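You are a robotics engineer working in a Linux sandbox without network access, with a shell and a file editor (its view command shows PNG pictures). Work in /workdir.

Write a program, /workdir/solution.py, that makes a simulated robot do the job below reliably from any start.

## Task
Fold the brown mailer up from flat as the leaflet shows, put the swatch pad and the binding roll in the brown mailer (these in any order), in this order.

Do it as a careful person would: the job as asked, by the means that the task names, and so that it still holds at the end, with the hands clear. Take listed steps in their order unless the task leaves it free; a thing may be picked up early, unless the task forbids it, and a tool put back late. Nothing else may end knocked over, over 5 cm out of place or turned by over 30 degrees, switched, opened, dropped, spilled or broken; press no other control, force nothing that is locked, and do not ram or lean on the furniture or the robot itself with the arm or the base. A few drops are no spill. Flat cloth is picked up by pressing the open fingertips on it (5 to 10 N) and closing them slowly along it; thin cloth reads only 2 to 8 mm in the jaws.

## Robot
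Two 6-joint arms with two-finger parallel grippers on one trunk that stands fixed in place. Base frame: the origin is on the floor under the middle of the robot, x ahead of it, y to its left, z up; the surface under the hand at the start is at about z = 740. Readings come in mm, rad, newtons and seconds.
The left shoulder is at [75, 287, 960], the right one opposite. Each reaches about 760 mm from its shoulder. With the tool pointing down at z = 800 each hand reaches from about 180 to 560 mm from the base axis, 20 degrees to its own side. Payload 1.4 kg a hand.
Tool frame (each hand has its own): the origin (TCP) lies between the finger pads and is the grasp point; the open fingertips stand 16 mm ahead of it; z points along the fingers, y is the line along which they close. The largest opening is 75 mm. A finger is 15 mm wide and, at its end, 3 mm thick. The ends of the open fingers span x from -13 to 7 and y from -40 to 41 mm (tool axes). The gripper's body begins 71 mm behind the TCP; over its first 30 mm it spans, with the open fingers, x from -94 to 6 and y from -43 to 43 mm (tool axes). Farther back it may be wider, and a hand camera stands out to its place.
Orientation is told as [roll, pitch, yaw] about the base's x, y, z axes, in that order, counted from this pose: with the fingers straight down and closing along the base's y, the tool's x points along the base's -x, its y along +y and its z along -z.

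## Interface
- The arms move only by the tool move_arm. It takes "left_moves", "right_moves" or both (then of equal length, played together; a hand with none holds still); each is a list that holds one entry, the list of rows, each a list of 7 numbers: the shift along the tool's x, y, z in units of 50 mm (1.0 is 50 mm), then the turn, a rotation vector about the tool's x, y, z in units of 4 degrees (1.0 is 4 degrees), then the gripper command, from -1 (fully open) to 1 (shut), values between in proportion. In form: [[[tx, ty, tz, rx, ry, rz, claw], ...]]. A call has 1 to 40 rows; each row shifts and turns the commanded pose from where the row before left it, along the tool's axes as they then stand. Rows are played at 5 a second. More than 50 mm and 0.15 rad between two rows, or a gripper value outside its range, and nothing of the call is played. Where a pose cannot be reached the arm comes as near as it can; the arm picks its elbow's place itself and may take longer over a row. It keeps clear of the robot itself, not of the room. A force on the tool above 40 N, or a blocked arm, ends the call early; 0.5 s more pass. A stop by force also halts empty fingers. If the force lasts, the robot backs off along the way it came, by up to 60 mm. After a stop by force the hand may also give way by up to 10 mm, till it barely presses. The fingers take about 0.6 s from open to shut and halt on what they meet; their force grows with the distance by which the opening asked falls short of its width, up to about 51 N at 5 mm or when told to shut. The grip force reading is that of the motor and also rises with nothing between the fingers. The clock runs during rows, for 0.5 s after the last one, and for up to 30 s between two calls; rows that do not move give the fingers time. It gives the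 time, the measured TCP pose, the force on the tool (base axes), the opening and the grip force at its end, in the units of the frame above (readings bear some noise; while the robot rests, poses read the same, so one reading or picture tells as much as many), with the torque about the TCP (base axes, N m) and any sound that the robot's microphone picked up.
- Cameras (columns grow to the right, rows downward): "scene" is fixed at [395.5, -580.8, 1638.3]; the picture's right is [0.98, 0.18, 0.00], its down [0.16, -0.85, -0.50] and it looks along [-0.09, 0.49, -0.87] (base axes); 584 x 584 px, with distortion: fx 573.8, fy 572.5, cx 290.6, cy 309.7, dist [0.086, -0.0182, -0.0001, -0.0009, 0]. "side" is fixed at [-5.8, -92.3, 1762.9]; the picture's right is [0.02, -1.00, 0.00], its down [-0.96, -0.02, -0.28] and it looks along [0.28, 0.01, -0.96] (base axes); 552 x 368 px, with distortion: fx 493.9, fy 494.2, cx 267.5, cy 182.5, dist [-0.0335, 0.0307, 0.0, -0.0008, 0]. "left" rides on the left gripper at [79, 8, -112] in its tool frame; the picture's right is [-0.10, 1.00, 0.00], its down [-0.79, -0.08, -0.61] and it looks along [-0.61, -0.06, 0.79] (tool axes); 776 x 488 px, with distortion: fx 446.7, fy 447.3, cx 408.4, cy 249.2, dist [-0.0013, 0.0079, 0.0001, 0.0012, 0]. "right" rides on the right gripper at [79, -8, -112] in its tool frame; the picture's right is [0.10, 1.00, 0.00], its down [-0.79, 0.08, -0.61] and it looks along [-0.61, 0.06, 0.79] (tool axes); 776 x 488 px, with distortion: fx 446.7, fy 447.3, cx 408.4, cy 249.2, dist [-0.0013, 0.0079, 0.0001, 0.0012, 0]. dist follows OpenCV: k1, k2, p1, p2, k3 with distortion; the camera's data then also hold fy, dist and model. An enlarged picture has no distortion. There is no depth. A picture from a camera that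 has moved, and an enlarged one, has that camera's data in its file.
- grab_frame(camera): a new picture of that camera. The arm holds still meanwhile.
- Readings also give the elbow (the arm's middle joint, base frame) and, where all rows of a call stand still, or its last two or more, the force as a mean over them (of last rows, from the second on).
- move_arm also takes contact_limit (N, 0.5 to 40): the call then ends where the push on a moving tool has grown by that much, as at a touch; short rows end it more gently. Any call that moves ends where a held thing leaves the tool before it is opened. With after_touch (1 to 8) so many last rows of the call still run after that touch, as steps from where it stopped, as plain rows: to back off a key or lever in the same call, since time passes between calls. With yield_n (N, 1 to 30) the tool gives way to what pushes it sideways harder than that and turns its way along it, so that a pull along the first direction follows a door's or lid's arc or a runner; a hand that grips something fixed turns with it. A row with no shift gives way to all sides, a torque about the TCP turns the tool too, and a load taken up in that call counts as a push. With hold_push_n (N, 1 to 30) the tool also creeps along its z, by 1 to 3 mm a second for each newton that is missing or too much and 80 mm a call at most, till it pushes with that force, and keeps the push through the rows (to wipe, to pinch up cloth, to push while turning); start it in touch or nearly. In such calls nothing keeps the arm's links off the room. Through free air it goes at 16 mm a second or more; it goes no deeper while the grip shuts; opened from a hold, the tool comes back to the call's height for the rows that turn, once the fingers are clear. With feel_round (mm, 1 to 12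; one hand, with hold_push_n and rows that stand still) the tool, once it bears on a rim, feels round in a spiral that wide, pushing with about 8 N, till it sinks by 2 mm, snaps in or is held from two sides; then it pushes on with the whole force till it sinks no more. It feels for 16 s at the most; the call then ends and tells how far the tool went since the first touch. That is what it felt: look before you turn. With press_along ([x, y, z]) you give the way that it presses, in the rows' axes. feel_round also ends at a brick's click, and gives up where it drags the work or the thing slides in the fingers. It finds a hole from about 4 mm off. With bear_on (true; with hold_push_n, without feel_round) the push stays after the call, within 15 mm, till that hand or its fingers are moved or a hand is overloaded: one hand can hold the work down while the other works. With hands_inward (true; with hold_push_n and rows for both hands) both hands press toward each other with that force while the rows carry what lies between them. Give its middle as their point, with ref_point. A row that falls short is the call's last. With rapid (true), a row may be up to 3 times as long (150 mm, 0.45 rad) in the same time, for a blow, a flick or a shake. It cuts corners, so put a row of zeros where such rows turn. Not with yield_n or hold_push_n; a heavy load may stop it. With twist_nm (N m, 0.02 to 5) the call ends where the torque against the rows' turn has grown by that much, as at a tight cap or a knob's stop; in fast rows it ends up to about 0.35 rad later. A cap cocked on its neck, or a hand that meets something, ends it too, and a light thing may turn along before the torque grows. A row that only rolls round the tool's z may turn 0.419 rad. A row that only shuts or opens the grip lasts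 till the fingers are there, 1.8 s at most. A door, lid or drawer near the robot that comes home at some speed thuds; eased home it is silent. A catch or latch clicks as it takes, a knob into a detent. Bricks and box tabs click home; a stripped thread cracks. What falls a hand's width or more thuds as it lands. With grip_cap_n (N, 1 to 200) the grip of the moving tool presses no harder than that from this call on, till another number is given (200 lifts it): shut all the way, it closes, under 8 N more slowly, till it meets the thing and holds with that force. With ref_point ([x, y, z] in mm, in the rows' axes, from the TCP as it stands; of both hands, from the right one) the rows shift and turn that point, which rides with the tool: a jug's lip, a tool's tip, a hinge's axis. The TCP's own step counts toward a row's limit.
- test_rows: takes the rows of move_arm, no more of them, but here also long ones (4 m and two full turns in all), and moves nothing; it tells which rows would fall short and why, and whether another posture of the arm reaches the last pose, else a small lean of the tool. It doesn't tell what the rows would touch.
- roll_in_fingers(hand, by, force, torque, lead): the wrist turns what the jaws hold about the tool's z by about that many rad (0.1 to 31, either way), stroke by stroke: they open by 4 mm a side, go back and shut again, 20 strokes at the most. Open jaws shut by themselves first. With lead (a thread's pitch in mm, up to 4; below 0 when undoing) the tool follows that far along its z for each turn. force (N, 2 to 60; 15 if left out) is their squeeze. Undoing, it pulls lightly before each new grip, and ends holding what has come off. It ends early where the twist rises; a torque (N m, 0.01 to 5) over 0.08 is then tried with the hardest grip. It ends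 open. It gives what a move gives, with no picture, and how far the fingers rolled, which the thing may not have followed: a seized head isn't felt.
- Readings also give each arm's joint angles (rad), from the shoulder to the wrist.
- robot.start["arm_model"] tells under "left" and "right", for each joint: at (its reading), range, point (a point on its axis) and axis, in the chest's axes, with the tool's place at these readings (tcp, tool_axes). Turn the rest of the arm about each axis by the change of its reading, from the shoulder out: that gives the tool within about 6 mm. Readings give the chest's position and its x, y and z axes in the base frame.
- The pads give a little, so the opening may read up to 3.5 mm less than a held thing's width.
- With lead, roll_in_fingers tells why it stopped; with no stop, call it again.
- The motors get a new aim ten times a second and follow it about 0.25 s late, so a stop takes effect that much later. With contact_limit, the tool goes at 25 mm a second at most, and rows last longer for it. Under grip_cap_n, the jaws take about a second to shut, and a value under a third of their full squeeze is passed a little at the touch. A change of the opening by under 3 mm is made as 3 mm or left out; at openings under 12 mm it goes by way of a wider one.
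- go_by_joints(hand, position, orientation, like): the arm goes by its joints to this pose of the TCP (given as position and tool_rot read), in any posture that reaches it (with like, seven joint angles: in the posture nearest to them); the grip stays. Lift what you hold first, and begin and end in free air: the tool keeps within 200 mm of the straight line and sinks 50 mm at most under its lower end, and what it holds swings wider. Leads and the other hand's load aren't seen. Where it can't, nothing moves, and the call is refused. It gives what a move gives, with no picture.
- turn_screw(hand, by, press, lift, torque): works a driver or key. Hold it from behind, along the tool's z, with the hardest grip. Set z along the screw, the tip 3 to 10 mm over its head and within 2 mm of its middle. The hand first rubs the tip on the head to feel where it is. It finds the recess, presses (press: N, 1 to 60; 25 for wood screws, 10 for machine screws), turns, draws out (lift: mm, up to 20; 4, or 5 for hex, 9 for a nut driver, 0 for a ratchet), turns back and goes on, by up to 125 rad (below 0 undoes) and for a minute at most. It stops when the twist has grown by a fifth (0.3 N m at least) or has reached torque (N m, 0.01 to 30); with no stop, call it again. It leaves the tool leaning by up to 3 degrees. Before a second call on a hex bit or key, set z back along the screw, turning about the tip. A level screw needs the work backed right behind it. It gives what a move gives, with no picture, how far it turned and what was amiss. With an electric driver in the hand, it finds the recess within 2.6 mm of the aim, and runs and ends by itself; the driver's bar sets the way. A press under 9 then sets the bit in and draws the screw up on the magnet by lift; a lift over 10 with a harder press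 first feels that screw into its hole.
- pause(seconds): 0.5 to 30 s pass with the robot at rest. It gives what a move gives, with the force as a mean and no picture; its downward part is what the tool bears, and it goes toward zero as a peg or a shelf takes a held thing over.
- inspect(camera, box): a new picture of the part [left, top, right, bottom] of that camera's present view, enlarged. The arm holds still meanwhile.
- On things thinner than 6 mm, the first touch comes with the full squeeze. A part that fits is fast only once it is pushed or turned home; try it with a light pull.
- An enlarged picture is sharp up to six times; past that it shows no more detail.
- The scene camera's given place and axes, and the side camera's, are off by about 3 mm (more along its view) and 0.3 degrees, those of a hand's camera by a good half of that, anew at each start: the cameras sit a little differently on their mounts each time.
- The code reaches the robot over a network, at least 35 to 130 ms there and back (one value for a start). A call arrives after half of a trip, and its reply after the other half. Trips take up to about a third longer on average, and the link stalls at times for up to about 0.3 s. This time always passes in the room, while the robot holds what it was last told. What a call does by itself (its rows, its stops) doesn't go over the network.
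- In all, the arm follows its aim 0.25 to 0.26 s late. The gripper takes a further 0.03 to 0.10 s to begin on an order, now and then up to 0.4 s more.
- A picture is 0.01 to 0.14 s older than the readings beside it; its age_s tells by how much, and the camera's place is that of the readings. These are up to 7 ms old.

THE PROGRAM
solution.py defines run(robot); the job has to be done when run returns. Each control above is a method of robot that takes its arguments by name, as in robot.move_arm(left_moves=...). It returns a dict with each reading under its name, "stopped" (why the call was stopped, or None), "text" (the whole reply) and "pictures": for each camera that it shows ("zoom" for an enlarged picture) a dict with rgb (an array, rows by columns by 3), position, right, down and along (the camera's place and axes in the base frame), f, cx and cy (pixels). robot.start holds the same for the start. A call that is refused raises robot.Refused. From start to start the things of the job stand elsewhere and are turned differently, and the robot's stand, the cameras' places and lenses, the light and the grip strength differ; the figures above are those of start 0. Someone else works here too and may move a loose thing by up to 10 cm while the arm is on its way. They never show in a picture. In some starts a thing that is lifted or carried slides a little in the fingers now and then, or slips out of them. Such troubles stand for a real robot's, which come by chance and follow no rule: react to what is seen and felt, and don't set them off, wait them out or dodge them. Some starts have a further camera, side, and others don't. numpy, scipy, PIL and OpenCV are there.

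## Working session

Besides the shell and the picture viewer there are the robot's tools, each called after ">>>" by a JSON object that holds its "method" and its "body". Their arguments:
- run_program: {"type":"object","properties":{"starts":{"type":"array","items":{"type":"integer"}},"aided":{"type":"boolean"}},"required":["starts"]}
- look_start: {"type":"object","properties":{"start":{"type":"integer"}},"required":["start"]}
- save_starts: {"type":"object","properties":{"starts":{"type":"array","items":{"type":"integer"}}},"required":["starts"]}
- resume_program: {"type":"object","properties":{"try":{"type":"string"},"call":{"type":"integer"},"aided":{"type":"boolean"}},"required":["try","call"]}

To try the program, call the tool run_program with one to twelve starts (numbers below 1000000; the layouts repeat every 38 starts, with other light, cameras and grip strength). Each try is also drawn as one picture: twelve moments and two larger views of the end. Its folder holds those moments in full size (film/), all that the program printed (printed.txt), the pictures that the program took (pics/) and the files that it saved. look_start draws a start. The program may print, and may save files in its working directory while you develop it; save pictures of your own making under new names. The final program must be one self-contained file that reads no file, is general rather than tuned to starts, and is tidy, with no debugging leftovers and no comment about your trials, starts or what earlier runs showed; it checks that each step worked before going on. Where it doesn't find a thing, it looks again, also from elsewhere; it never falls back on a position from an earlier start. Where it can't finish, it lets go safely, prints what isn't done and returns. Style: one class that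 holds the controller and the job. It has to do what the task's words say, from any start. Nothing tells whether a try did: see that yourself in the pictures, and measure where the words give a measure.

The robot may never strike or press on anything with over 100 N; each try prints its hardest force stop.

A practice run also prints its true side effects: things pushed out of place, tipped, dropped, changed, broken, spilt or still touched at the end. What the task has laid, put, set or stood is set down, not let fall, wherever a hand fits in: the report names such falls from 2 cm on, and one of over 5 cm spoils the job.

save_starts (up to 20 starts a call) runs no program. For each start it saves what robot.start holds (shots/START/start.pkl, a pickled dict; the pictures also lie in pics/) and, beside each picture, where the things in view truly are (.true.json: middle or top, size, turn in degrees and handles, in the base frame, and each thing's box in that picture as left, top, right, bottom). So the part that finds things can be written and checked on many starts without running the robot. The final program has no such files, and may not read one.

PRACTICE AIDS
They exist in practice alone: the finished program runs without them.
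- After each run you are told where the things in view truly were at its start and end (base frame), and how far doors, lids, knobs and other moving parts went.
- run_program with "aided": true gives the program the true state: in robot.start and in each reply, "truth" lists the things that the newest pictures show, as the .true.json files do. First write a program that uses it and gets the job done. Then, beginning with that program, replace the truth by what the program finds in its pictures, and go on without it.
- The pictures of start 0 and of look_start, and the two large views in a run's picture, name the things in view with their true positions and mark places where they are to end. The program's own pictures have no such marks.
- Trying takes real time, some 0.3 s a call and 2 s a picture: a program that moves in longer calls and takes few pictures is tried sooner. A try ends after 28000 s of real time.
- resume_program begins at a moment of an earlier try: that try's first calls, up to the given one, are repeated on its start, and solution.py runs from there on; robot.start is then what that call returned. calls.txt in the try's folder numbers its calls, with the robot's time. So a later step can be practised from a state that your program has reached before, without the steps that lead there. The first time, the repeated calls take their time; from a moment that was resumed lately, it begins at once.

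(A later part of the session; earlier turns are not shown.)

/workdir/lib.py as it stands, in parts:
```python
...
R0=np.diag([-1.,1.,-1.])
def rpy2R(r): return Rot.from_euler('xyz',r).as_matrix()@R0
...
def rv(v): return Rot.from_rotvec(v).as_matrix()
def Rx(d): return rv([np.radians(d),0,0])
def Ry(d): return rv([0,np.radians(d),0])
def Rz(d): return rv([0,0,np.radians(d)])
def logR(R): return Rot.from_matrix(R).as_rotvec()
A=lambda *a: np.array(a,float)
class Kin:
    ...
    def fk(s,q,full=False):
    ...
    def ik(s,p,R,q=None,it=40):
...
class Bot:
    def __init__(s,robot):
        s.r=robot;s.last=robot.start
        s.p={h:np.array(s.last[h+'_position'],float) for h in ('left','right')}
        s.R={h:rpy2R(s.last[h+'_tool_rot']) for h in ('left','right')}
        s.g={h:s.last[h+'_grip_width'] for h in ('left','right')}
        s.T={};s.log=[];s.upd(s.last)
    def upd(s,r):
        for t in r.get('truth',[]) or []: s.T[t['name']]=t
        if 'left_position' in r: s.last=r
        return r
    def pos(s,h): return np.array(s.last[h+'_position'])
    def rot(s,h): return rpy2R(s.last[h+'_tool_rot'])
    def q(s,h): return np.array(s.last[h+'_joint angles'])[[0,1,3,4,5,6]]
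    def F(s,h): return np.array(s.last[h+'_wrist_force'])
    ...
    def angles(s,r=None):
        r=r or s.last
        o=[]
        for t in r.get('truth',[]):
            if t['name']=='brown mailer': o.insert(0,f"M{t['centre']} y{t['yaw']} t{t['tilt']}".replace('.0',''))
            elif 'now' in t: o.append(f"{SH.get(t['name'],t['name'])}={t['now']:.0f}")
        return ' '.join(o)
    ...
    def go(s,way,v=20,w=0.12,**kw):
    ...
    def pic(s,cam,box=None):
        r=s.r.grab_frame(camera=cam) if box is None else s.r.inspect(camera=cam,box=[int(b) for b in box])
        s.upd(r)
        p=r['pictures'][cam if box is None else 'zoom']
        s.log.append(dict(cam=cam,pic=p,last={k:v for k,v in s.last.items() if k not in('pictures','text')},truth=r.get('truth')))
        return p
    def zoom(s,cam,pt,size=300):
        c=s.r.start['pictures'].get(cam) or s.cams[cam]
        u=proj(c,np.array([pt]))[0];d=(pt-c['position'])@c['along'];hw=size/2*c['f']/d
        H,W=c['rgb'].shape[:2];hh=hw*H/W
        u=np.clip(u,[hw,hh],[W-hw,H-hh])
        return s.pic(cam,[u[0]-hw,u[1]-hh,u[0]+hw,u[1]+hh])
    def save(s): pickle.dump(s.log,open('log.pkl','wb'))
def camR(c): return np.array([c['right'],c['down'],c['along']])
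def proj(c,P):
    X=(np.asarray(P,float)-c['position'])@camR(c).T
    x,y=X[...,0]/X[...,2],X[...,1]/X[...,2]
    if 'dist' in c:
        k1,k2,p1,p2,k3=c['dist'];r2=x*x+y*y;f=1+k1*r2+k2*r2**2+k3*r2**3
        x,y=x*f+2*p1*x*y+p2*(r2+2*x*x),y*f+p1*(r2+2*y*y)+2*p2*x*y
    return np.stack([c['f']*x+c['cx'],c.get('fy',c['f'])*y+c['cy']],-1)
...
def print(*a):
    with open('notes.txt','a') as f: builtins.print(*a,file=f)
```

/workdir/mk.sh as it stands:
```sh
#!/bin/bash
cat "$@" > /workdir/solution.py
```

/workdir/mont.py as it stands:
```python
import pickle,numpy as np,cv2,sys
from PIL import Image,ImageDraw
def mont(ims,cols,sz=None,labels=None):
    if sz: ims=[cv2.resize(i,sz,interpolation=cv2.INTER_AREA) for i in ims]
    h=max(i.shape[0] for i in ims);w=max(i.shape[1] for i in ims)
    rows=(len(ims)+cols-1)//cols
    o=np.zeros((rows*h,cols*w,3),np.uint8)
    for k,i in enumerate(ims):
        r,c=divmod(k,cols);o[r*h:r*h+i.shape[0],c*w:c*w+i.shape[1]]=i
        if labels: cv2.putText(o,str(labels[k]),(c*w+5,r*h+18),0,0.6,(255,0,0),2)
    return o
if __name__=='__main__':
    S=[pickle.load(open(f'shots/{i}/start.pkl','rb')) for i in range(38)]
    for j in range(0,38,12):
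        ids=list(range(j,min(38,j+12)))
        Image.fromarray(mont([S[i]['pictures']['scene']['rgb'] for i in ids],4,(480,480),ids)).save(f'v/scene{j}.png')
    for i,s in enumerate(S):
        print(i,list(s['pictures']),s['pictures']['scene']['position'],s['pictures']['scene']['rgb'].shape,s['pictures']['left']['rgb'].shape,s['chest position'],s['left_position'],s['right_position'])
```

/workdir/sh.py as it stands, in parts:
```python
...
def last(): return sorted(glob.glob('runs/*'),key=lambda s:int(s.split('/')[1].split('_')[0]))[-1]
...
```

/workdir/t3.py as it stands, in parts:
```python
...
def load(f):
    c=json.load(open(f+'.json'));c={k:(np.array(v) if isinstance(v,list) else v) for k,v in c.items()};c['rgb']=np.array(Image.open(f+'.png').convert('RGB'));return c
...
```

```bash
cd /workdir; cat > vis.py <<'E'
TH=2.8
def half_outline():
    notch=[(-122+11*np.cos(a),11*np.sin(a)) for a in np.linspace(0,np.pi/2,5)]
    return notch+[(-122,101.4),(-120,101.4),(-117.7,135),(-104,161),(-70,161),(-67,157),(-67,101.4),(-65.4,101.4),(-65.4,162.7),(-62,162.7),
      (-58.7,225),(-47,225),(-45.5,228),(-23.5,228),(-22,225),(22,225),(23.5,228),(45.5,228),(47,225),(58.7,225),(62,162.7),(65.4,162.7),(65.4,101.4),(67,101.4),(67,157),(70,161),(104,161),(117.7,135),
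      (120,101.4),(123.3,101.4),(123.3,93),(126,93),(129,104),(138,117),(155,129.5),(178,142),(223,142),(240,93),(247,93),(247,88),(278,88),(288,85),(295.5,77),(299,65),(299,0)]
def samples(poly,step=5,closed=False):
    poly=np.array(poly,float);P=[];N=[];I=[]
    for i,(a,b) in enumerate(zip(poly[:-1],poly[1:])):
        L=np.linalg.norm(b-a)
        if L<8: continue
        t=(b-a)/L;n=int(max(1,(L-4)//step))
        for f in (np.arange(n)+.5)/n: P.append(a+t*(2+f*(L-4)));N.append((-t[1],t[0]));I.append(i)
    return np.array(P),np.array(N),np.array(I)
def template():
    P,N,I=samples(half_outline())
    keep=~((np.abs(np.abs(P[:,0])-66.2)<1.5)&(P[:,1]>100))&(P[:,1]>12)|(P[:,0]>290)|(P[:,1]>200)
    P,N,I=P[keep],N[keep],I[keep]
    m=A(1,-1);P=np.vstack([P,P*m]);N=np.vstack([N,N*m]);I=np.r_[I,I]
    return np.c_[P,np.full(len(P),TH)],np.c_[N,np.zeros(len(P))],I
def cardness(rgb):
    f=cv2.GaussianBlur(rgb.astype(np.float32),(0,0),0.8);r,g,b=f[...,0],f[...,1],f[...,2]
    return ((r-b>0.13*r)&(r>90)&(g>0.68*r)&(g<0.93*r)).astype(np.float32)
def samp(im,uv): 
    uv=uv.astype(np.float32)
    return cv2.remap(im,uv[...,0],uv[...,1],cv2.INTER_LINEAR,borderMode=cv2.BORDER_REPLICATE)
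def setcam(c,Rc,t):
    c=dict(c);c['position']=t;c['right'],c['down'],c['along']=Rc;return c
def fit_cam(c,P,N,dbg=None):
    H,W=c['rgb'].shape[:2];card=cardness(c['rgb']);red=cv2.GaussianBlur(c['rgb'][...,0].astype(np.float32),(0,0),0.7)
    mx=c['rgb'].max(2).astype(int);mn=c['rgb'].min(2).astype(int)
    dark=cv2.morphologyEx(((mx-mn<0.16*mx+4)&(mx<150)).astype('uint8'),cv2.MORPH_OPEN,np.ones((7,7)));dark=cv2.dilate(dark,np.ones((9,9))).astype(np.float32)
    Rc,t=camR(c),c['position'].copy()
    sc=cv2.GaussianBlur((card-0.5)*(1-dark),(0,0),4);sc=np.pad(sc,1)
    best=-1e9
    for step in (1.5,0.5):
        R1=Rc
        g=np.arange(-5,6)*step if step>1 else np.arange(-3,4)*step
        for a in g[::1]:
            for b_ in g:
                for r in g[::2] if step>1 else g:
                    Rr=Rx(a)@Ry(b_)@Rz(r)@R1;cc=setcam(c,Rr,t)
                    v=samp(sc,proj(cc,np.stack([P[::2]-5*N[::2],P[::2]+5*N[::2]]))+1);s=v[0].sum()-v[1].sum()
                    if s>best:best,Rc=s,Rr
    for rng in (25,18,12,8,5,3,3):
        cc=setcam(c,Rc,t);uv=proj(cc,P);T=np.cross(N,[0,0,1]);tt=proj(cc,P+T)-uv;n=tt[:,::-1]*[1,-1];n/=np.linalg.norm(n,axis=1)[:,None]
        n*=np.sign(((proj(cc,P+N)-uv)*n).sum(1))[:,None]
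        k=np.arange(-rng-3,rng+3.1,.5);S=uv[:,None]+n[:,None]*k[None,:,None]
        r=samp(red,S);cd=samp(card,S);g=(r[:,4:-8]-r[:,8:-4])*cd[:,:-12];kk=k[6:-6]
        j=np.argmax(g,1);ii=np.arange(len(P));j=np.clip(j,1,g.shape[1]-2)
        a,b_,c_=g[ii,j-1],g[ii,j],g[ii,j+1];off=kk[j]+0.5*np.clip((a-c_)/(2*(a-2*b_+c_)-1e-6),-1,1)
        e=uv+n*off[:,None];ok=(b_>18)&(samp(dark,e[None])[0]<.5)&(e>3).all(1)&(e<[W-4,H-4]).all(1)&((P-t)@Rc[2]>50)
        for it in range(3):
            f=lambda x:((proj(setcam(c,rv(x[:3]/300)@Rc,t+x[3:]),P[ok])-e[ok])*n[ok]).sum(1)
            r0=f(np.zeros(6));J=np.array([f(x*.1)-r0 for x in np.eye(6)]).T/.1
            w=1/(1+(r0/(rng/5))**2);Hs=(J.T*w)@J+np.eye(6)*0.02*rng/3;x=-np.linalg.solve(Hs,(J.T*w)@r0)
            Rc,t=rv(x[:3]/300)@Rc,t+x[3:]
    cc=setcam(c,Rc,t)
    return cc,e,n,ok,r0,Hs
E
cat > t4.py <<'E'
exec(open('lib.py').read());exec(open('vis.py').read())
import builtins;print=builtins.print
from mont import *
import glob
def exact(L):
    T={}
    for x in L:
        for t in x['truth'] or []:T[t['name'][13:]]=t
    ref={'':(0,0),'back wall':(92.9,0),'front wall':(-92.9,0),'lid':(184.3,0)}
    for s,k in (('left',1),('right',-1)):
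        ref.update({s+' back ear':(91.8,128.4*k),s+' front ear':(-91.8,128.4*k),s+' inner wall':(0,196.4*k),s+' outer wall':(0,132.4*k),s+' wall top':(0,164.8*k),s+' lid wing':(186.1,113.4*k)})
    a=np.array([v for k,v in ref.items() if k in T]);b=np.array([T[k]['centre'][:2] for k in ref if k in T])
    a0,b0=a-a.mean(0),b-b.mean(0);y=np.degrees(np.arctan2((a0[:,0]*b0[:,1]-a0[:,1]*b0[:,0]).sum(),(a0*b0).sum()))
    M=Rz(y);return np.r_[b.mean(0)-M[:2,:2]@a.mean(0),740],M
if __name__=='__main__':
  out=[];ims=[]
  for d in sorted(glob.glob('runs/007_*')):
    L=pickle.load(open(d+'/log.pkl','rb'));o,M=exact(L);P,N,I=template();Pw=o+P@M.T;Nw=N@M.T
    for x in L:
        c=x['pic'];cc,e,n,ok,r,Hs=fit_cam(c,Pw,Nw)
        print(x['cam'],ok.sum(),np.round(np.median(np.abs(r)),2),cc['position']-c['position'],np.degrees(logR(camR(cc).T@camR(c))))
        im=c['rgb'].copy()
        for u,k in zip(proj(cc,Pw),ok): cv2.circle(im,tuple(np.clip(u,-9999,9999).astype(int)),2,(0,255,0) if k else (255,0,0),-1)
        if x['cam'] in('left','right'):ims.append(im)
        out.append(dict(run=d,cam=x['cam'],c={k:v for k,v in c.items() if k!='rgb'},cc={k:v for k,v in cc.items() if k!='rgb'},e=e,n=n,ok=ok,r=r,H=Hs,last=x['last'],o=o,M=M,model=L[0]['model']))
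  pickle.dump(out,open('fits.pkl','wb'))
  Image.fromarray(mont(ims[::3],5,(310,195))).save('v/a.png')
E
time python3 t4.py
```

```text
scene 106 0.13 [ -1.3 -19.5   1.1] [-0.3 -0.2  1.6]
side 260 0.1 [-7.2 -2.4 -0.2] [-0.3 -0.5  1.5]
scene 17 0.17 [ -7.2 -12.8  -2.8] [-0.9 -0.7  1.5]
scene 56 0.33 [-12.3 -24.9   4.8] [ 0.  -0.7  2. ]
scene 26 0.21 [ -7.7 -31.6  -0.6] [ 0.4 -0.9  1.6]
scene 60 0.31 [10.6 -1.  -6.9] [-1.3  0.   0.7]
scene 9 0.18 [-3.7  0.4  2.9] [ 0.8 -4.2  6.2]
left 83 0.19 [  3.8 -18.7   2.2] [ 2.  -0.7  1. ]
left 66 0.17 [ -0.3 -20.8   1.7] [ 2.2 -1.6  0.3]
left 123 0.12 [  2.1 -20.7  -0.1] [ 2.  -0.4  1.3]
left 84 0.18 [  5.8 -18.2   0.4] [ 1.6 -1.2  1.1]
left 104 0.24 [  2.9 -18.8  -2. ] [ 1.9 -0.6  0.7]
left 74 0.12 [  5.7 -19.9  -0.9] [ 2.1 -0.4  1.4]
left 87 0.22 [  9.8 -21.5  -0.7] [ 1.6 -1.6  0.5]
left 86 0.24 [  8.4 -19.8  -2. ] [ 2.2 -0.9  1. ]
left 121 0.24 [  5.7 -19.   -4.7] [ 1.8 -0.6  1.3]
left 142 0.35 [  7.7 -21.7  -3.5] [ 2.  -1.2  1.1]
left 58 0.13 [  5.8 -23.5  -6.1] [ 2.2 -0.4  0.8]
left 134 0.18 [  7.6 -23.4  -5.4] [ 1.8 -0.7  1.6]
left 107 0.36 [  9.4 -20.7  -4.7] [ 1.9 -0.9  1. ]
left 97 0.2 [  8.6 -22.7  -2.9] [1.6 0.  2.1]
right 53 0.21 [ 17.2 -24.2   1.8] [-0.1  1.8  1.2]
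right 101 0.23 [ 14.6 -22.9   1.8] [-1.8  1.3  1.6]
right 128 0.29 [ 17.6 -24.9   3.7] [-0.7  1.3  1.6]
right 147 0.23 [ 17.4 -25.9   3.4] [-1.1  1.6  1.8]
right 110 0.18 [ 18.9 -25.4   4.4] [0.1 1.4 1.5]
right 140 0.24 [ 16.8 -30.2   3.5] [-1.   1.6  2.2]
right 115 0.21 [ 17.7 -30.5   3.9] [-0.8  1.6  2.1]
right 127 0.3 [ 12.7 -25.6   4.8] [-0.8  1.8  1.8]
right 79 0.29 [ 10.2 -25.4   1.4] [-1.5  1.6  1.8]
right 54 0.17 [ 14.6 -24.4   4.1] [0.  0.5 1.3]
right 110 0.29 [ 12.5 -23.1   2.4] [-1.4  1.6  1.8]
right 128 0.14 [ 10.3 -26.4   1.1] [-1.3  1.6  1.9]
right 102 0.22 [ 10.4 -19.5   1.6] [-1.6  1.4  1.5]
right 20 0.11 [ -2.8 -14.   -3.8] [-3.4 -2.4  3.1]
scene 231 0.16 [-14.8  -5.3   0.8] [ 0.3 -0.   1.5]
side 251 0.11 [ 15.4 -33.2   2.6] [0.4 0.4 1.4]
scene 56 0.09 [ -1.3 -12.5  -0.4] [0.6 0.9 1. ]
scene 73 0.45 [-15.8  -3.8  -0.9] [0.1 0.  1.6]
scene 87 0.32 [-14.5  -6.4   3.6] [ 0.4 -0.1  1.4]
scene 88 0.28 [-14.   -4.6  -3.1] [ 0.  -0.1  1.4]
scene 46 0.22 [-21.2  -1.5  -9.8] [-0.3 -0.   1.9]
left 75 0.24 [  1.7 -27.4   2.7] [ 0.9 -5.3 -2.8]
left 80 0.33 [ -2.9 -21.6  -9.6] [ 0.8 -6.1 -3.5]
left 156 0.16 [  0.  -22.7  -0.7] [ 2.7 -6.  -1.7]
left 106 0.15 [ -2.5 -30.    1.7] [ 0.4 -5.3 -1.8]
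left 130 0.27 [ -3.9 -19.1 -12. ] [ 2.2 -6.4 -2.7]
left 69 0.2 [ -5.6 -21.6 -13.8] [-0.6 -6.6 -3. ]
left 109 0.2 [  1.7 -24.2  -3.7] [ 2.  -6.4 -1.5]
left 89 0.16 [ -0.8 -29.6  -5.2] [-0.8 -4.1 -3.2]
left 89 0.21 [ -0.6 -32.8  -2.8] [-1.  -3.5 -3.2]
left 96 0.35 [ -5.6 -19.4 -11.1] [ 0.9 -5.5 -3.1]
left 98 0.26 [  0.3 -25.3  -6.8] [ 0.4 -5.7 -2.2]
left 122 0.12 [ -3.9 -19.7  -8.5] [ 2.6 -5.5 -1.5]
left 69 0.3 [-19.  -20.9 -11.8] [ 1.7 -6.2 -3.1]
left 147 0.35 [ -9.6 -24.2  -7. ] [ 0.8 -5.  -2.7]
right 89 0.18 [ 11.5 -23.3  -0.5] [-3.4 -1.1  1.2]
right 140 0.21 [ 11.4 -23.4  -1.4] [-3.7 -0.2  0.7]
right 112 0.23 [  9.8 -21.6  -1.4] [-3.2 -1.   1.7]
right 127 0.18 [ 11.2 -24.4  -2. ] [-3.4 -1.1  1.6]
right 102 0.18 [ 11.9 -18.9  -1.2] [-3.5  0.9  1.1]
right 29 0.37 [-4.6 11.1 -1.7] [-6.5 -2.5  0.9]
right 129 0.27 [  9.3 -20.5  -8.4] [-3.8 -0.   1.1]
right 42 0.26 [  8.4 -17.5 -13.5] [-2.5  0.5  1.9]
right 81 0.21 [  9.3 -24.1 -10.7] [-3.8 -0.2  1. ]
right 32 0.16 [ 12.5 -12.5 -11.4] [-3.7  1.8  1.6]
right 113 0.33 [  6.3 -13.3 -12.7] [-3.8  0.6  1.6]
right 134 0.35 [  9.9 -21.2 -14. ] [-3.8 -0.4  0.9]
right 55 0.22 [  8.4 -18.8 -13.2] [-3.7  0.2  1.7]
right 104 0.34 [  8.4 -20.4 -15.5] [-3.9 -0.6  0.9]
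real	0m21.982s
user	0m21.276s
sys	0m0.848s
```

View /workdir/v/a.png

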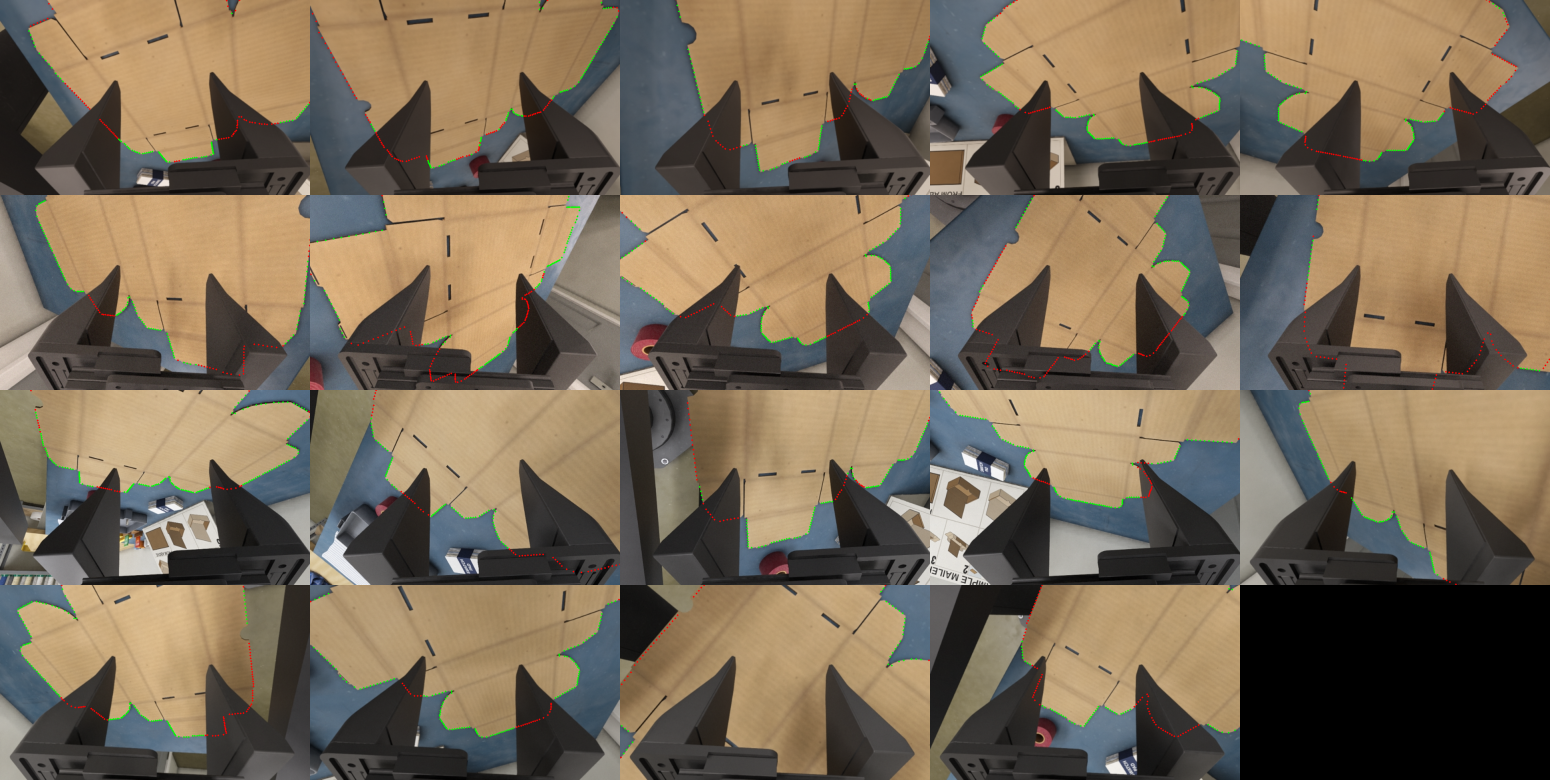

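```bash
cd /workdir; sed -i "s/for t in x\['truth'\] or \[\]:T\[t\['name'\]\[13:\]\]=t/T.update({t['name'][13:]:t for t in x['truth'] or [] if t['name'].startswith('brown')})/" t4.py; sed -i 's/((mx-mn<0.16\*mx+4)&(mx<150))/((np.abs(c["rgb"][...,2].astype(int)-c["rgb"][...,0])<0.12*mx+4)\&(mx<110))/' vis.py; python3 t4.py | awk 'NR<3 || (NR>35 && NR<38)'
cat > t5.py <<'E'
exec(open('lib.py').read());exec(open('vis.py').read())
import builtins;print=builtins.print
from scipy.optimize import least_squares
F=pickle.load(open('fits.pkl','rb'));P,N,I=template()
def gt(K,q):
    p,R,PP,W=K.fk(q,True)
    # point masses: elbow, wrist pitch, wrist yaw, hand
    ms=[(PP[2],1.0,2),(PP[3],0.8,3),(PP[4],0.4,4),(p+R@A(-44,0,-120),1.0,6)]
    tau=np.zeros(6)
    for x,m,k in ms:
        for j in range(k): tau[j]+=W[j]@np.cross(x-PP[j],A(0,0,-9.81*m))/1000
    return tau
for run in sorted({f['run'] for f in F}):
  for h in ('left','right'):
    V=[f for f in F if f['run']==run and f['cam']==h and f['ok'].sum()>70];K=Kin(V[0]['model'][h])
    Pw=V[0]['o']+P@V[0]['M'].T
    for f in V:
        f['q']=np.array(f['last'][h+'_joint angles'])[[0,1,3,4,5,6]];p=np.array(f['last'][h+'_position']);R=rpy2R(f['last'][h+'_tool_rot'])
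        f['pR']=p,R;f['tc']=R.T@(f['c']['position']-p);f['Rc']=camR(f['c'])@R;f['tau']=gt(K,f['q']);f['fk']=K.fk(f['q'])
        f['Rt']=camR(f['cc']).T@f['Rc'];f['pt']=f['cc']['position']-f['Rt']@f['tc']
    def tool(f,x):
        p1,R1=K.fk(f['q']+x[:6]/57.3+x[6:12]/57.3*f['tau']+x[24:30]/57.3*np.tanh(f['tau']/.05));p0,R0_=f['fk'];p,R=f['pR']
        Rb=rv(x[18:21]/57.3);return Rb@(p+p1-p0-K.pt[0])+K.pt[0]+x[21:24],Rb@R1@R0_.T@R
    def res(x,sig):
        o=[x/sig*.3]
        for f in V:
            p,R=tool(f,x);cc=setcam(f['c'],rv(x[12:15]/57.3)@f['Rc']@R.T,p+R@(f['tc']+x[15:18]));ok=f['ok']
            o.append(((proj(cc,Pw[ok])-f['e'][ok])*f['n'][ok]).sum(1)*.3)
        return np.concatenate(o)
    print(run,h,len(V))
    for name,sig in [('off',np.r_[[3]*6,[1e-4]*6,[.2]*3,[2]*3,[1e-4]*12]),('off+g',np.r_[[3]*6,[1]*6,[.2]*3,[2]*3,[1e-4]*12]),('off+g+base',np.r_[[3]*6,[1]*6,[.2]*3,[2]*3,[.5]*3,[3]*3,[1e-4]*6]),('all',np.r_[[3]*6,[1]*6,[.2]*3,[2]*3,[.5]*3,[3]*3,[.5]*6])]:
        s=least_squares(res,np.zeros(30),args=(sig,),loss='soft_l1',x_scale=sig,max_nfev=15);x=s.x
        E=np.array([np.r_[f['cc']['position']+camR(f['cc']).T@rv(x[12:15]/57.3)@f['Rc']@(-f['tc']-x[15:18])-tool(f,x)[0]] for f in V])
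        print(' ',name,'px',np.round(np.median(np.abs(s.fun[30:]))/.3,2),'tcp rms',E.std(0),np.array2string(x,precision=2,suppress_small=True,max_line_width=400,separator=',').replace(' ',''))
    print('  raw tcp err',np.array([f['pt']-f['pR'][0] for f in V]).mean(0),np.array([f['pt']-f['pR'][0] for f in V]).std(0))
E
time python3 t5.py
```

```text
scene 144 0.15 [ 0.2  2.  -0.4] [-0.3 -0.4  0.2]
side 270 0.1 [-10.6  11.   -0.2] [-0.4 -0.5  0.1]
scene 231 0.16 [-1.6  7.7  0.9] [ 0.3 -0.   0.1]
side 255 0.11 [  7.1 -10.7   2.6] [ 0.4  0.4 -0.1]
runs/007_start30 left 14
  off px 1.04 tcp rms [0.9 1.  0.7] [0.38,-0.35,0.78,-0.46,1.82,-0.3,-0.,-0.,0.,0.,-0.,0.,-0.2,-0.01,-0.11,-1.72,-0.06,0.94,0.,-0.,0.,0.,-0.,-0.,0.,-0.,0.,0.,-0.,0.]
  off+g px 0.6 tcp rms [0.9 0.7 0.7] [0.41,-0.65,-0.81,0.2,1.92,-0.23,-0.,0.05,0.14,0.83,0.1,0.01,-0.01,0.01,-0.08,-0.44,-0.29,3.26,0.,-0.,0.,0.,-0.,-0.,-0.,-0.,-0.,0.,0.,0.]
  off+g+base px 0.49 tcp rms [0.9 0.8 1. ] [0.48,-0.82,-0.7,0.69,1.85,-0.16,0.,0.06,0.1,0.64,-0.03,0.08,-0.02,0.13,-0.,-0.7,0.4,0.63,0.18,-0.46,0.09,0.38,-1.95,-5.03,0.,-0.,-0.,0.,0.,0.]
  all px 0.48 tcp rms [1.  0.7 1. ] [0.51,-0.36,-0.62,0.52,1.85,-0.13,0.,0.05,0.09,0.54,0.06,0.07,-0.03,0.14,-0.01,-0.63,0.45,0.95,0.07,-0.62,0.11,0.21,-1.82,-4.01,-0.,-0.01,-0.02,0.07,0.04,0.34]
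  raw tcp err [ 0.3  1.4 -2.8] [1.3 1.3 1.6]
runs/007_start30 right 12
  off px 1.04 tcp rms [1.3 1.6 0.8] [-1.11,0.61,-0.16,1.1,-1.11,-1.13,-0.,-0.,0.,0.,-0.,0.,-0.25,0.43,0.4,-0.57,1.47,-5.36,-0.,-0.,0.,0.,0.,-0.,-0.,0.,-0.,0.,-0.,0.]
  off+g px 0.77 tcp rms [0.7 1.  0.9] [-0.91,1.04,-1.99,1.75,-0.76,-1.,-0.,0.,0.12,0.85,0.27,0.01,-0.01,0.14,0.14,1.22,-0.24,-3.72,-0.,-0.,0.,0.,0.,0.,0.,0.,-0.,-0.,-0.,0.]
  off+g+base px 0.57 tcp rms [1.  1.2 0.3] [-0.23,-0.64,0.29,1.25,-1.01,-0.36,-0.,0.05,0.04,0.47,0.56,-0.02,0.14,0.11,0.16,2.15,-0.38,-5.1,-0.26,-0.15,-0.01,8.76,-0.17,-0.95,0.,-0.,0.,0.,0.,-0.]
  all px 0.56 tcp rms [0.9 1.3 0.4] [-0.01,-0.12,0.31,0.88,-1.05,-0.13,0.,0.04,0.04,0.35,-0.06,-0.01,0.16,0.1,0.15,2.42,-0.6,-4.81,-0.32,-0.25,-0.02,9.57,-1.53,1.56,-0.,-0.,0.01,0.11,0.13,-0.05]
  raw tcp err [ 0.8 -7.7  0.9] [1.5 1.2 1.8]
runs/007_start6 left 13
  off px 1.5 tcp rms [1.9 3.2 2. ] [2.38,-1.19,2.1,-4.85,2.6,-1.62,0.,0.,-0.,-0.,0.,0.,0.99,-0.1,-0.65,3.06,-0.29,-1.2,-0.,0.,0.,-0.,0.,0.,0.,-0.,0.,-0.,0.,0.]
  off+g px 0.92 tcp rms [1.4 2.7 2. ] [2.31,-2.22,2.31,-5.2,2.54,-1.92,-0.,0.04,0.12,-0.46,0.9,0.14,0.59,-0.17,-0.37,0.62,-0.55,-2.,-0.,0.,0.,-0.,-0.,0.,0.,-0.,0.,0.,0.,0.]
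  off+g+base px 0.51 tcp rms [0.6 0.8 0.9] [0.92,0.93,0.01,-4.74,2.72,-3.3,-0.,-0.03,0.08,0.35,1.05,0.,0.34,-0.08,-0.05,-1.21,0.61,2.93,-0.17,-0.64,-0.04,-13.84,-5.,5.43,0.,0.,0.,0.,0.,0.]
  all px 0.46 tcp rms [0.5 0.7 0.7] [0.93,0.18,0.51,-4.28,2.74,-3.31,-0.,0.02,-0.02,0.23,0.48,0.03,0.28,-0.12,-0.11,-1.3,0.27,1.94,-0.35,-0.68,-0.,-12.8,-5.56,2.2,-0.,0.01,0.01,0.14,0.15,0.16]
  raw tcp err [ 3.2 -7.2 -1.6] [3.1 5.8 5.2]
runs/007_start6 right 10
  off px 1.42 tcp rms [0.8 1.7 0.9] [-0.59,0.85,-0.71,2.36,2.07,-0.83,0.,-0.,0.,0.,-0.,0.,-0.1,0.23,0.18,-2.66,1.62,4.02,0.,-0.,-0.,0.,0.,-0.,0.,0.,-0.,0.,-0.,0.]
  off+g px 1.06 tcp rms [0.5 1.5 1.1] [-0.54,2.13,-2.25,2.74,2.24,-0.89,0.,-0.07,0.1,0.67,-0.33,0.03,0.03,0.04,-0.05,-1.46,0.73,3.52,0.,0.,-0.,0.,0.,0.,-0.,0.,-0.,0.,0.,0.]
  off+g+base px 0.7 tcp rms [0.7 0.6 0.6] [0.47,0.96,-0.64,2.07,2.12,0.14,0.,0.01,0.17,0.32,1.05,0.02,0.24,-0.08,-0.11,-0.1,0.11,3.92,0.37,-0.54,0.08,11.83,-0.05,1.05,-0.,0.,-0.,0.,0.,0.]
  all px 0.56 tcp rms [0.5 0.6 0.5] [0.31,1.18,-0.73,1.07,2.14,0.35,-0.,0.,0.2,0.32,-0.24,0.04,0.15,-0.04,-0.07,-0.15,0.35,2.9,0.47,-0.64,0.37,12.47,-0.37,1.12,-0.,0.03,-0.02,0.79,0.28,0.23]
  raw tcp err [ 7.2 -8.3 -9.2] [2.  1.7 3.6]
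real	0m18.369s
user	0m33.299s
sys	0m0.140s
```

```bash
cd /workdir; cat > cal.py <<'E'
from scipy.optimize import least_squares
SIG=np.r_[[2.5]*6,[1e-3,.05,.1,.5,.5,.1],[.2]*3,[1.5,1.5,2],[.4]*3,[10,6,5],[1e-3,1e-3,1e-3,.3,.2,.2]]
class Model:
    def __init__(s,m,x=None):
        s.K=Kin(m);s.x=np.zeros(30) if x is None else np.array(x);s.q=s.K.at.copy()
    def prep(s,q):
        p,R,PP,W=s.K.fk(q,True);tau=np.zeros(6)
        for x,m,k in [(PP[2],1.0,2),(PP[3],0.8,3),(PP[4],0.4,4),(p+R@A(-44,0,-120),1.0,6)]:
            d=x-PP[:k];tau[:k]+=-9.81e-3*m*(W[:k,0]*d[:,1]-W[:k,1]*d[:,0])
        return q,tau,p,R
    def true(s,pre,p,R,x=None):
        x=s.x if x is None else x;q,tau,p0,Rn=pre
        p1,R1=s.K.fk(q+(x[:6]+x[6:12]*tau+x[24:30]*np.tanh(tau/.05))/57.3)
        Rb=cv2.Rodrigues(x[18:21]/57.3)[0];o=s.K.pt[0]
        return Rb@(p+p1-p0-o)+o+x[21:24],Rb@R1@Rn.T@R
    def cmd(s,p,R,q=None):
        pc,Rc=p,R;q=s.q if q is None else q
        for _ in range(3):
            q,e=s.K.ik(pc,Rc,q);pt,Rt=s.true(s.prep(q),pc,Rc);pc=pc+p-pt;Rc=R@Rt.T@Rc
        return pc,Rc,q,e
class CBot(Bot):
    """poses given are true ones, in the mailer frame when f=True"""
    def __init__(s,robot,cal,models=None):
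        super().__init__(robot);models=models or robot.start['arm_model']
        s.M={h:Model(models[h],cal[h]) for h in cal};s.t={h:s.true(h) for h in cal};s.cams={}
        for h in cal:s.M[h].q=s.q(h)
    def true(s,h): m=s.M[h];return m.true(m.prep(s.q(h)),s.pos(h),s.rot(h))
    def cam(s,h,c):
        p,R=s.pos(h),s.rot(h);pt,Rt=s.true(h);x=s.M[h].x
        return setcam(c,rv(x[12:15]/57.3)@camR(c)@R@Rt.T,pt+Rt@(R.T@(c['position']-p)+x[15:18]))
    def setframe(s,o,M): s.o,s.Mf=o,M
    def mv(s,way,v=20,w=0.12,**kw):
        """waypoint: hand->(point,R,g[,ref]) in the mailer frame; point is where tool point ref goes"""
        if isinstance(way,dict): way=[way]
        out=[]
        for wp in way:
            tg={};n=wp.get('n',1)
            for h in ('left','right'):
                if h in wp:
                    p,R,g=wp[h][:3];ref=A(*wp[h][3]) if len(wp[h])>3 else A(0,0,16)
                    p0,Ra=s.t[h];R=Ra if R is None else s.Mf@R;a=p0+Ra@ref;p=a if p is None else s.o+s.Mf@np.array(p,float)
                    g0=s.g[h] if not out else [x[h][2] for x in [{h:(0,0,s.g[h])}]+out if h in x][-1]
                    tg[h]=(a,p,Ra,logR(Ra.T@R),g0,g0 if g is None else g,ref)
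                    n=max(n,int(np.ceil(np.linalg.norm(p-a)/wp.get('v',v)-1e-6)),int(np.ceil(np.linalg.norm(tg[h][3])/w-1e-6)))
            for k in range(1,n+1):
                row={}
                for h,(a,p,Ra,d,g0,g,ref) in tg.items():
                    R=Ra@rv(d*k/n);pp=a+(p-a)*k/n-R@ref;s.t[h]=pp,R
                    pc,Rc,q,e=s.M[h].cmd(pp,R);s.M[h].q=q
                    if e>2: print('UNREACH',h,pp,round(e,1),np.round(q,2))
                    row[h]=(pc,Rc,g0+(g-g0)*k/n)
                out.append(row)
        r=s.go(out,v=49,w=0.149,**kw)
        if r['stopped']:
            for h in s.t:s.t[h]=s.true(h)
        return r
    def tip(s,h,ref=(0,0,16)):
        p,R=s.true(h);return s.Mf.T@(p+R@A(*ref)-s.o)
    def rp(s,tag,hands=('left','right'),ref=(0,0,16)):
        o=f"[{s.last['clock']:.0f}] {tag}: "
        for h in hands: o+=f"{h[0]}{s.tip(h,ref)} F{s.Mf.T@s.F(h)} g{s.last[h+'_grip_width']:.0f} | "
        a=s.angles().split(' ');print(o+' '.join(x for x in a if not x.endswith(('=0','=-0'))))
    def shot(s,cam,pt=None,size=300,tag=''):
        if pt is None: s.pic(cam)
        else: s.zoom(cam,s.o+s.Mf@A(*pt),size)
        s.log[-1]['tag']=tag
E
cat > t6.py <<'E'
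for f in ('lib','vis','cal'):exec(open(f+'.py').read())
import builtins;print=builtins.print
F=pickle.load(open('fits.pkl','rb'));P,N,I=template();CAL={};RES=[]
for run in sorted({f['run'] for f in F}):
  for h in ('left','right'):
    V=[f for f in F if f['run']==run and f['cam']==h and f['ok'].sum()>70];m=Model(V[0]['model'][h])
    Pw=V[0]['o']+P@V[0]['M'].T;Nw=N@V[0]['M'].T
    for f in V:
        f['pre']=m.prep(np.array(f['last'][h+'_joint angles'])[[0,1,3,4,5,6]]);p=np.array(f['last'][h+'_position']);R=rpy2R(f['last'][h+'_tool_rot'])
        f['pR']=p,R;f['tc']=R.T@(f['c']['position']-p);f['Rc']=camR(f['c'])@R
    def cam(f,x):
        p,R=m.true(f['pre'],*f['pR'],x);return setcam(f['c'],rv(x[12:15]/57.3)@f['Rc']@R.T,p+R@(f['tc']+x[15:18]))
    def res(x): return np.concatenate([x/SIG*.3]+[((proj(cam(f,x),Pw[f['ok']])-f['e'][f['ok']])*f['n'][f['ok']]).sum(1)*.3 for f in V])
    s=least_squares(res,np.zeros(30),loss='soft_l1',x_scale=SIG,max_nfev=15);x=s.x
    print(run,h,np.median(np.abs(s.fun[30:]))/.3,'fk-read',np.abs([f['pre'][2]-f['pR'][0] for f in V]).max(0),np.array2string(x,precision=2,suppress_small=True,max_line_width=400,separator=',').replace(' ',''))
    d=CAL.setdefault(int(run.split('start')[1]),{'o':V[0]['o'].round(2).tolist(),'M':V[0]['M'].tolist(),'models':V[0]['model']});d[h]=x.round(3).tolist()
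    for f in V:
        cc=f['cc'];ok=f['ok'];r=((f['e']-proj(cc,Pw))*f['n']).sum(1);k=((proj(cc,Pw+Nw)-proj(cc,Pw))*f['n']).sum(1)
        RES+=[(i,a/b) for i,a,b in zip(I[ok],r[ok],k[ok]) if b>0.8]
RES=np.array(RES);H=half_outline()
for i in np.unique(RES[:,0]).astype(int): v=RES[RES[:,0]==i,1];print(H[i],H[i+1],len(v),round(np.median(v),2),end=' | ')
open('caldata.py','w').write('CAL='+repr(CAL)+'\n')
E
python3 t6.py | sed 's/np.float64//g'
cat > e.py <<'E'
def run(robot):
    c=CAL[30];b=CBot(robot,{h:c[h] for h in('left','right')},c['models']);b.setframe(A(*c['o']),np.array(c['M']))
    b.mv([{'right':((0,-60,150),Rz(20)@R0,0),'left':((0,250,150),R0,0)},{'right':((0,-60,15),None,0)}],v=35)
    for z in [6,3,0,-3,-6]:
        b.mv({'right':((0,-60,z),None,0)});b.rp(f'z{z}',['right'])
    R=Rx(-30)@R0
    b.mv([{'left':((0,236,40),R,0)},{'left':((0,236,10),R,0)}])
    for z in [4,2,0,-1]:
        b.mv({'left':((0,236,z),None,0)});b.rp(f'z{z}',['left'])
    b.shot('left')
    for v,z in [(230,-1),(226,-1),(222,-1),(220,1),(219,4),(218,8),(210,15),(200,20),(180,30)]:
        b.mv({'left':((0,v,z),None,0)},v=3);b.rp(f'v{v} z{z}',['left'])
        if v in(222,218,200,180): b.shot('left')
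    for v,z in [(150,35),(200,50),(130,45),(200,60),(110,45),(200,60),(90,45),(200,60),(70,40),(200,60)]:
        b.mv({'left':((0,v,z),None,0)},v=10);b.rp(f'v{v} z{z}',['left'])
        if v in (90,70):b.shot('scene',(0,130,40),350)
    b.upd(robot.pause(seconds=5));b.rp('wait',['left'])
    b.shot('scene',(0,130,40),350)
    b.save()
E
./mk.sh lib.py vis.py cal.py caldata.py e.py
```

```text
runs/007_start30 left 0.4834827234037087 fk-read [0.5 0.6 0.6] [0.47,-0.38,-0.62,0.53,1.85,-0.13,0.,0.05,0.09,0.53,0.04,0.,-0.03,0.13,-0.01,-0.62,0.43,0.91,0.07,-0.61,0.07,0.23,-1.83,-4.06,-0.,-0.,-0.,0.07,0.04,0.06]
runs/007_start30 right 0.5593297453508486 fk-read [0.4 0.5 0.6] [-0.01,-0.12,0.33,0.87,-1.06,-0.13,-0.,0.04,0.04,0.35,-0.05,-0.,0.17,0.11,0.15,2.42,-0.59,-4.79,-0.32,-0.26,-0.02,9.63,-1.58,1.62,0.,-0.,0.,0.11,0.13,-0.01]
runs/007_start6 left 0.4658634170690022 fk-read [0.4 0.5 0.6] [0.92,0.2,0.51,-4.29,2.74,-3.32,-0.,0.02,-0.02,0.22,0.45,0.,0.28,-0.12,-0.11,-1.29,0.28,1.93,-0.34,-0.67,-0.01,-12.84,-5.59,2.27,0.,0.,0.,0.14,0.15,0.03]
runs/007_start6 right 0.5639952582912742 fk-read [0.5 0.6 0.6] [0.44,1.05,-0.65,1.61,2.14,0.36,0.,0.01,0.19,0.31,-0.27,0.,0.15,-0.04,-0.07,-0.15,0.34,2.81,0.43,-0.62,0.24,12.64,-0.23,0.74,-0.,0.,-0.,0.28,0.28,0.04]
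((-122.0), (11.0)) (-122, 101.4) 410 0.02 | (-120, 101.4) (-117.7, 135) 133 0.12 | (-117.7, 135) (-104, 161) 121 0.21 | (-104, 161) (-70, 161) 114 -0.12 | (-62, 162.7) (-58.7, 225) 292 -0.09 | (-58.7, 225) (-47, 225) 9 0.39 | (-45.5, 228) (-23.5, 228) 28 -1.83 | (-22, 225) (22, 225) 113 0.13 | (23.5, 228) (45.5, 228) 41 -1.66 | (47, 225) (58.7, 225) 14 0.04 | (58.7, 225) (62, 162.7) 424 -0.09 | (70, 161) (104, 161) 265 -0.34 | (104, 161) (117.7, 135) 200 0.33 | (117.7, 135) (120, 101.4) 314 0.34 | (123.3, 101.4) (123.3, 93) 76 -0.77 | (126, 93) (129, 104) 79 1.34 | (129, 104) (138, 117) 148 0.73 | (138, 117) (155, 129.5) 198 0.14 | (155, 129.5) (178, 142) 237 0.05 | (178, 142) (223, 142) 285 -0.47 | (223, 142) (240, 93) 129 0.15 | (247, 88) (278, 88) 200 -0.09 | (278, 88) (288, 85) 31 0.08 | (288, 85) (295.5, 77) 15 0.42 | (295.5, 77) (299, 65) 8 0.48 | (299, 65) (299, 0) 53 -0.04 | 
```

>>> {"method": "run_program", "body": {"starts": [30], "aided": true}}

```text
start 30: the program ran to its end; ended at 56 s after 39 calls; force stops 0; side effects: mailer is still touched; picture: runs/008_start30/film.png
truly, at the start (base frame, mm): brown mailer middle [376.0, 54.0, 741.0], turned -74.0 degrees; swatch pad middle [343.0, -251.0, 752.0], turned 157.0 degrees; brown mailer inside top [379.0, 55.0, 743.0], turned -74.0 degrees; binding roll middle [516.0, -200.0, 756.0], turned 172.0 degrees; brown mailer front wall middle [287.0, 28.0, 741.0], turned to 0.0 degrees (shut 90.0, open 0.0); brown mailer right front ear middle [323.0, -95.0, 741.0], turned to -0.0 degrees (shut 90.0, open 0.0); brown mailer right inner wall middle [430.0, -135.0, 741.0], turned to 0.0 degrees (shut 90.0, open 0.0); brown mailer right wall top middle [422.0, -104.0, 741.0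], turned to 0.0 degrees (shut 90.0, open 0.0); brown mailer left front ear middle [252.0, 152.0, 741.0], turned to -0.0 degrees (shut 90.0, open 0.0); brown mailer right outer wall middle [413.0, -73.0, 741.0], turned to 0.0 degrees (shut 90.0, open 0.0); brown mailer left outer wall middle [339.0, 181.0, 741.0], turned to 0.0 degrees (shut 90.0, open 0.0); brown mailer left wall top middle [330.0, 212.0, 741.0], turned to 0.0 degrees (shut 90.0, open 0.0); brown mailer left inner wall middle [321.0, 243.0, 741.0], turned to 0.0 degrees (shut 90.0, open 0.0); brown mailer back wall middle [465.0, 80.0, 741.0], turned to -0.0 degrees (shut 90.0, open 0.0); tray middle [389.0, -435.0, 767.0], turned -90.0 degrees; brown mailer right back ear middle [500.0, -44.0, 741.0], turned to 0.0 degrees (shut 90.0, open 0.0)
truly, at the end (base frame, mm): brown mailer middle [376.0, 54.0, 741.0], turned -74.0 degrees; swatch pad middle [343.0, -251.0, 752.0], turned 157.0 degrees; brown mailer inside top [379.0, 55.0, 743.0], turned -74.0 degrees; binding roll middle [516.0, -200.0, 756.0], turned 172.0 degrees; brown mailer left inner wall middle [321.0, 243.0, 742.0], turned to -0.0 degrees (shut 90.0, open 0.0); brown mailer right outer wall middle [413.0, -73.0, 741.0], turned to 0.0 degrees (shut 90.0, open 0.0); brown mailer left wall top middle [330.0, 212.0, 742.0], turned to 0.0 degrees (shut 90.0, open 0.0); brown mailer left outer wall middle [339.0, 181.0, 741.0], turned to 0.0 degrees (shut 90.0, open 0.0); brown mailer right wall top middle [422.0, -104.0, 742.0], turned to -0.0 degrees (shut 90.0, open 0.0); brown mailer front wall middle [287.0, 28.0, 742.0], turned to 0.0 degrees (shut 90.0, open 0.0); brown mailer back wall middle [465.0, 80.0, 741.0], turned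 to 0.0 degrees (shut 90.0, open 0.0); brown mailer right front ear middle [323.0, -95.0, 742.0], turned to 0.0 degrees (shut 90.0, open 0.0); brown mailer right back ear middle [500.0, -44.0, 741.0], turned to 0.0 degrees (shut 90.0, open 0.0); brown mailer right inner wall middle [430.0, -135.0, 742.0], turned to -0.0 degrees (shut 90.0, open 0.0); brown mailer left front ear middle [252.0, 152.0, 742.0], turned to -0.0 degrees (shut 90.0, open 0.0); brown mailer left back ear middle [428.0, 203.0, 742.0], turned to -0.0 degrees (shut 90.0, open 0.0)
truly, parts that move: brown mailer front wall turns from 90 (shut) to 0 (open) degrees: 0 at the start, 0 to 0 on the way, 0 at the end; brown mailer right front ear turns from 90 (shut) to 0 (open) degrees: -0 at the start, -0 to -0 on the way, 0 at the end; brown mailer right inner wall turns from 90 (shut) to 0 (open) degrees: 0 at the start, 0 to 0 on the way, -0 at the end; brown mailer right wall top turns from 90 (shut) to 0 (open) degrees: 0 at the start, 0 to 0 on the way, -0 at the end; brown mailer left front ear turns from 90 (shut) to 0 (open) degrees: -0 at the start, -0 to -0 on the way, -0 at the end; brown mailer right outer wall turns from 90 (shut) to 0 (open) degrees: 0 at the start, 0 to 0 on the way, 0 at the end; brown mailer left outer wall turns from 90 (shut) to 0 (open) degrees: 0 at the start, 0 to 0 on the way, 0 at the end; brown mailer left wall top turns from 90 (shut) to 0 (open) degrees: 0 at the start, 0 to 0 on the way, 0 at the end
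```

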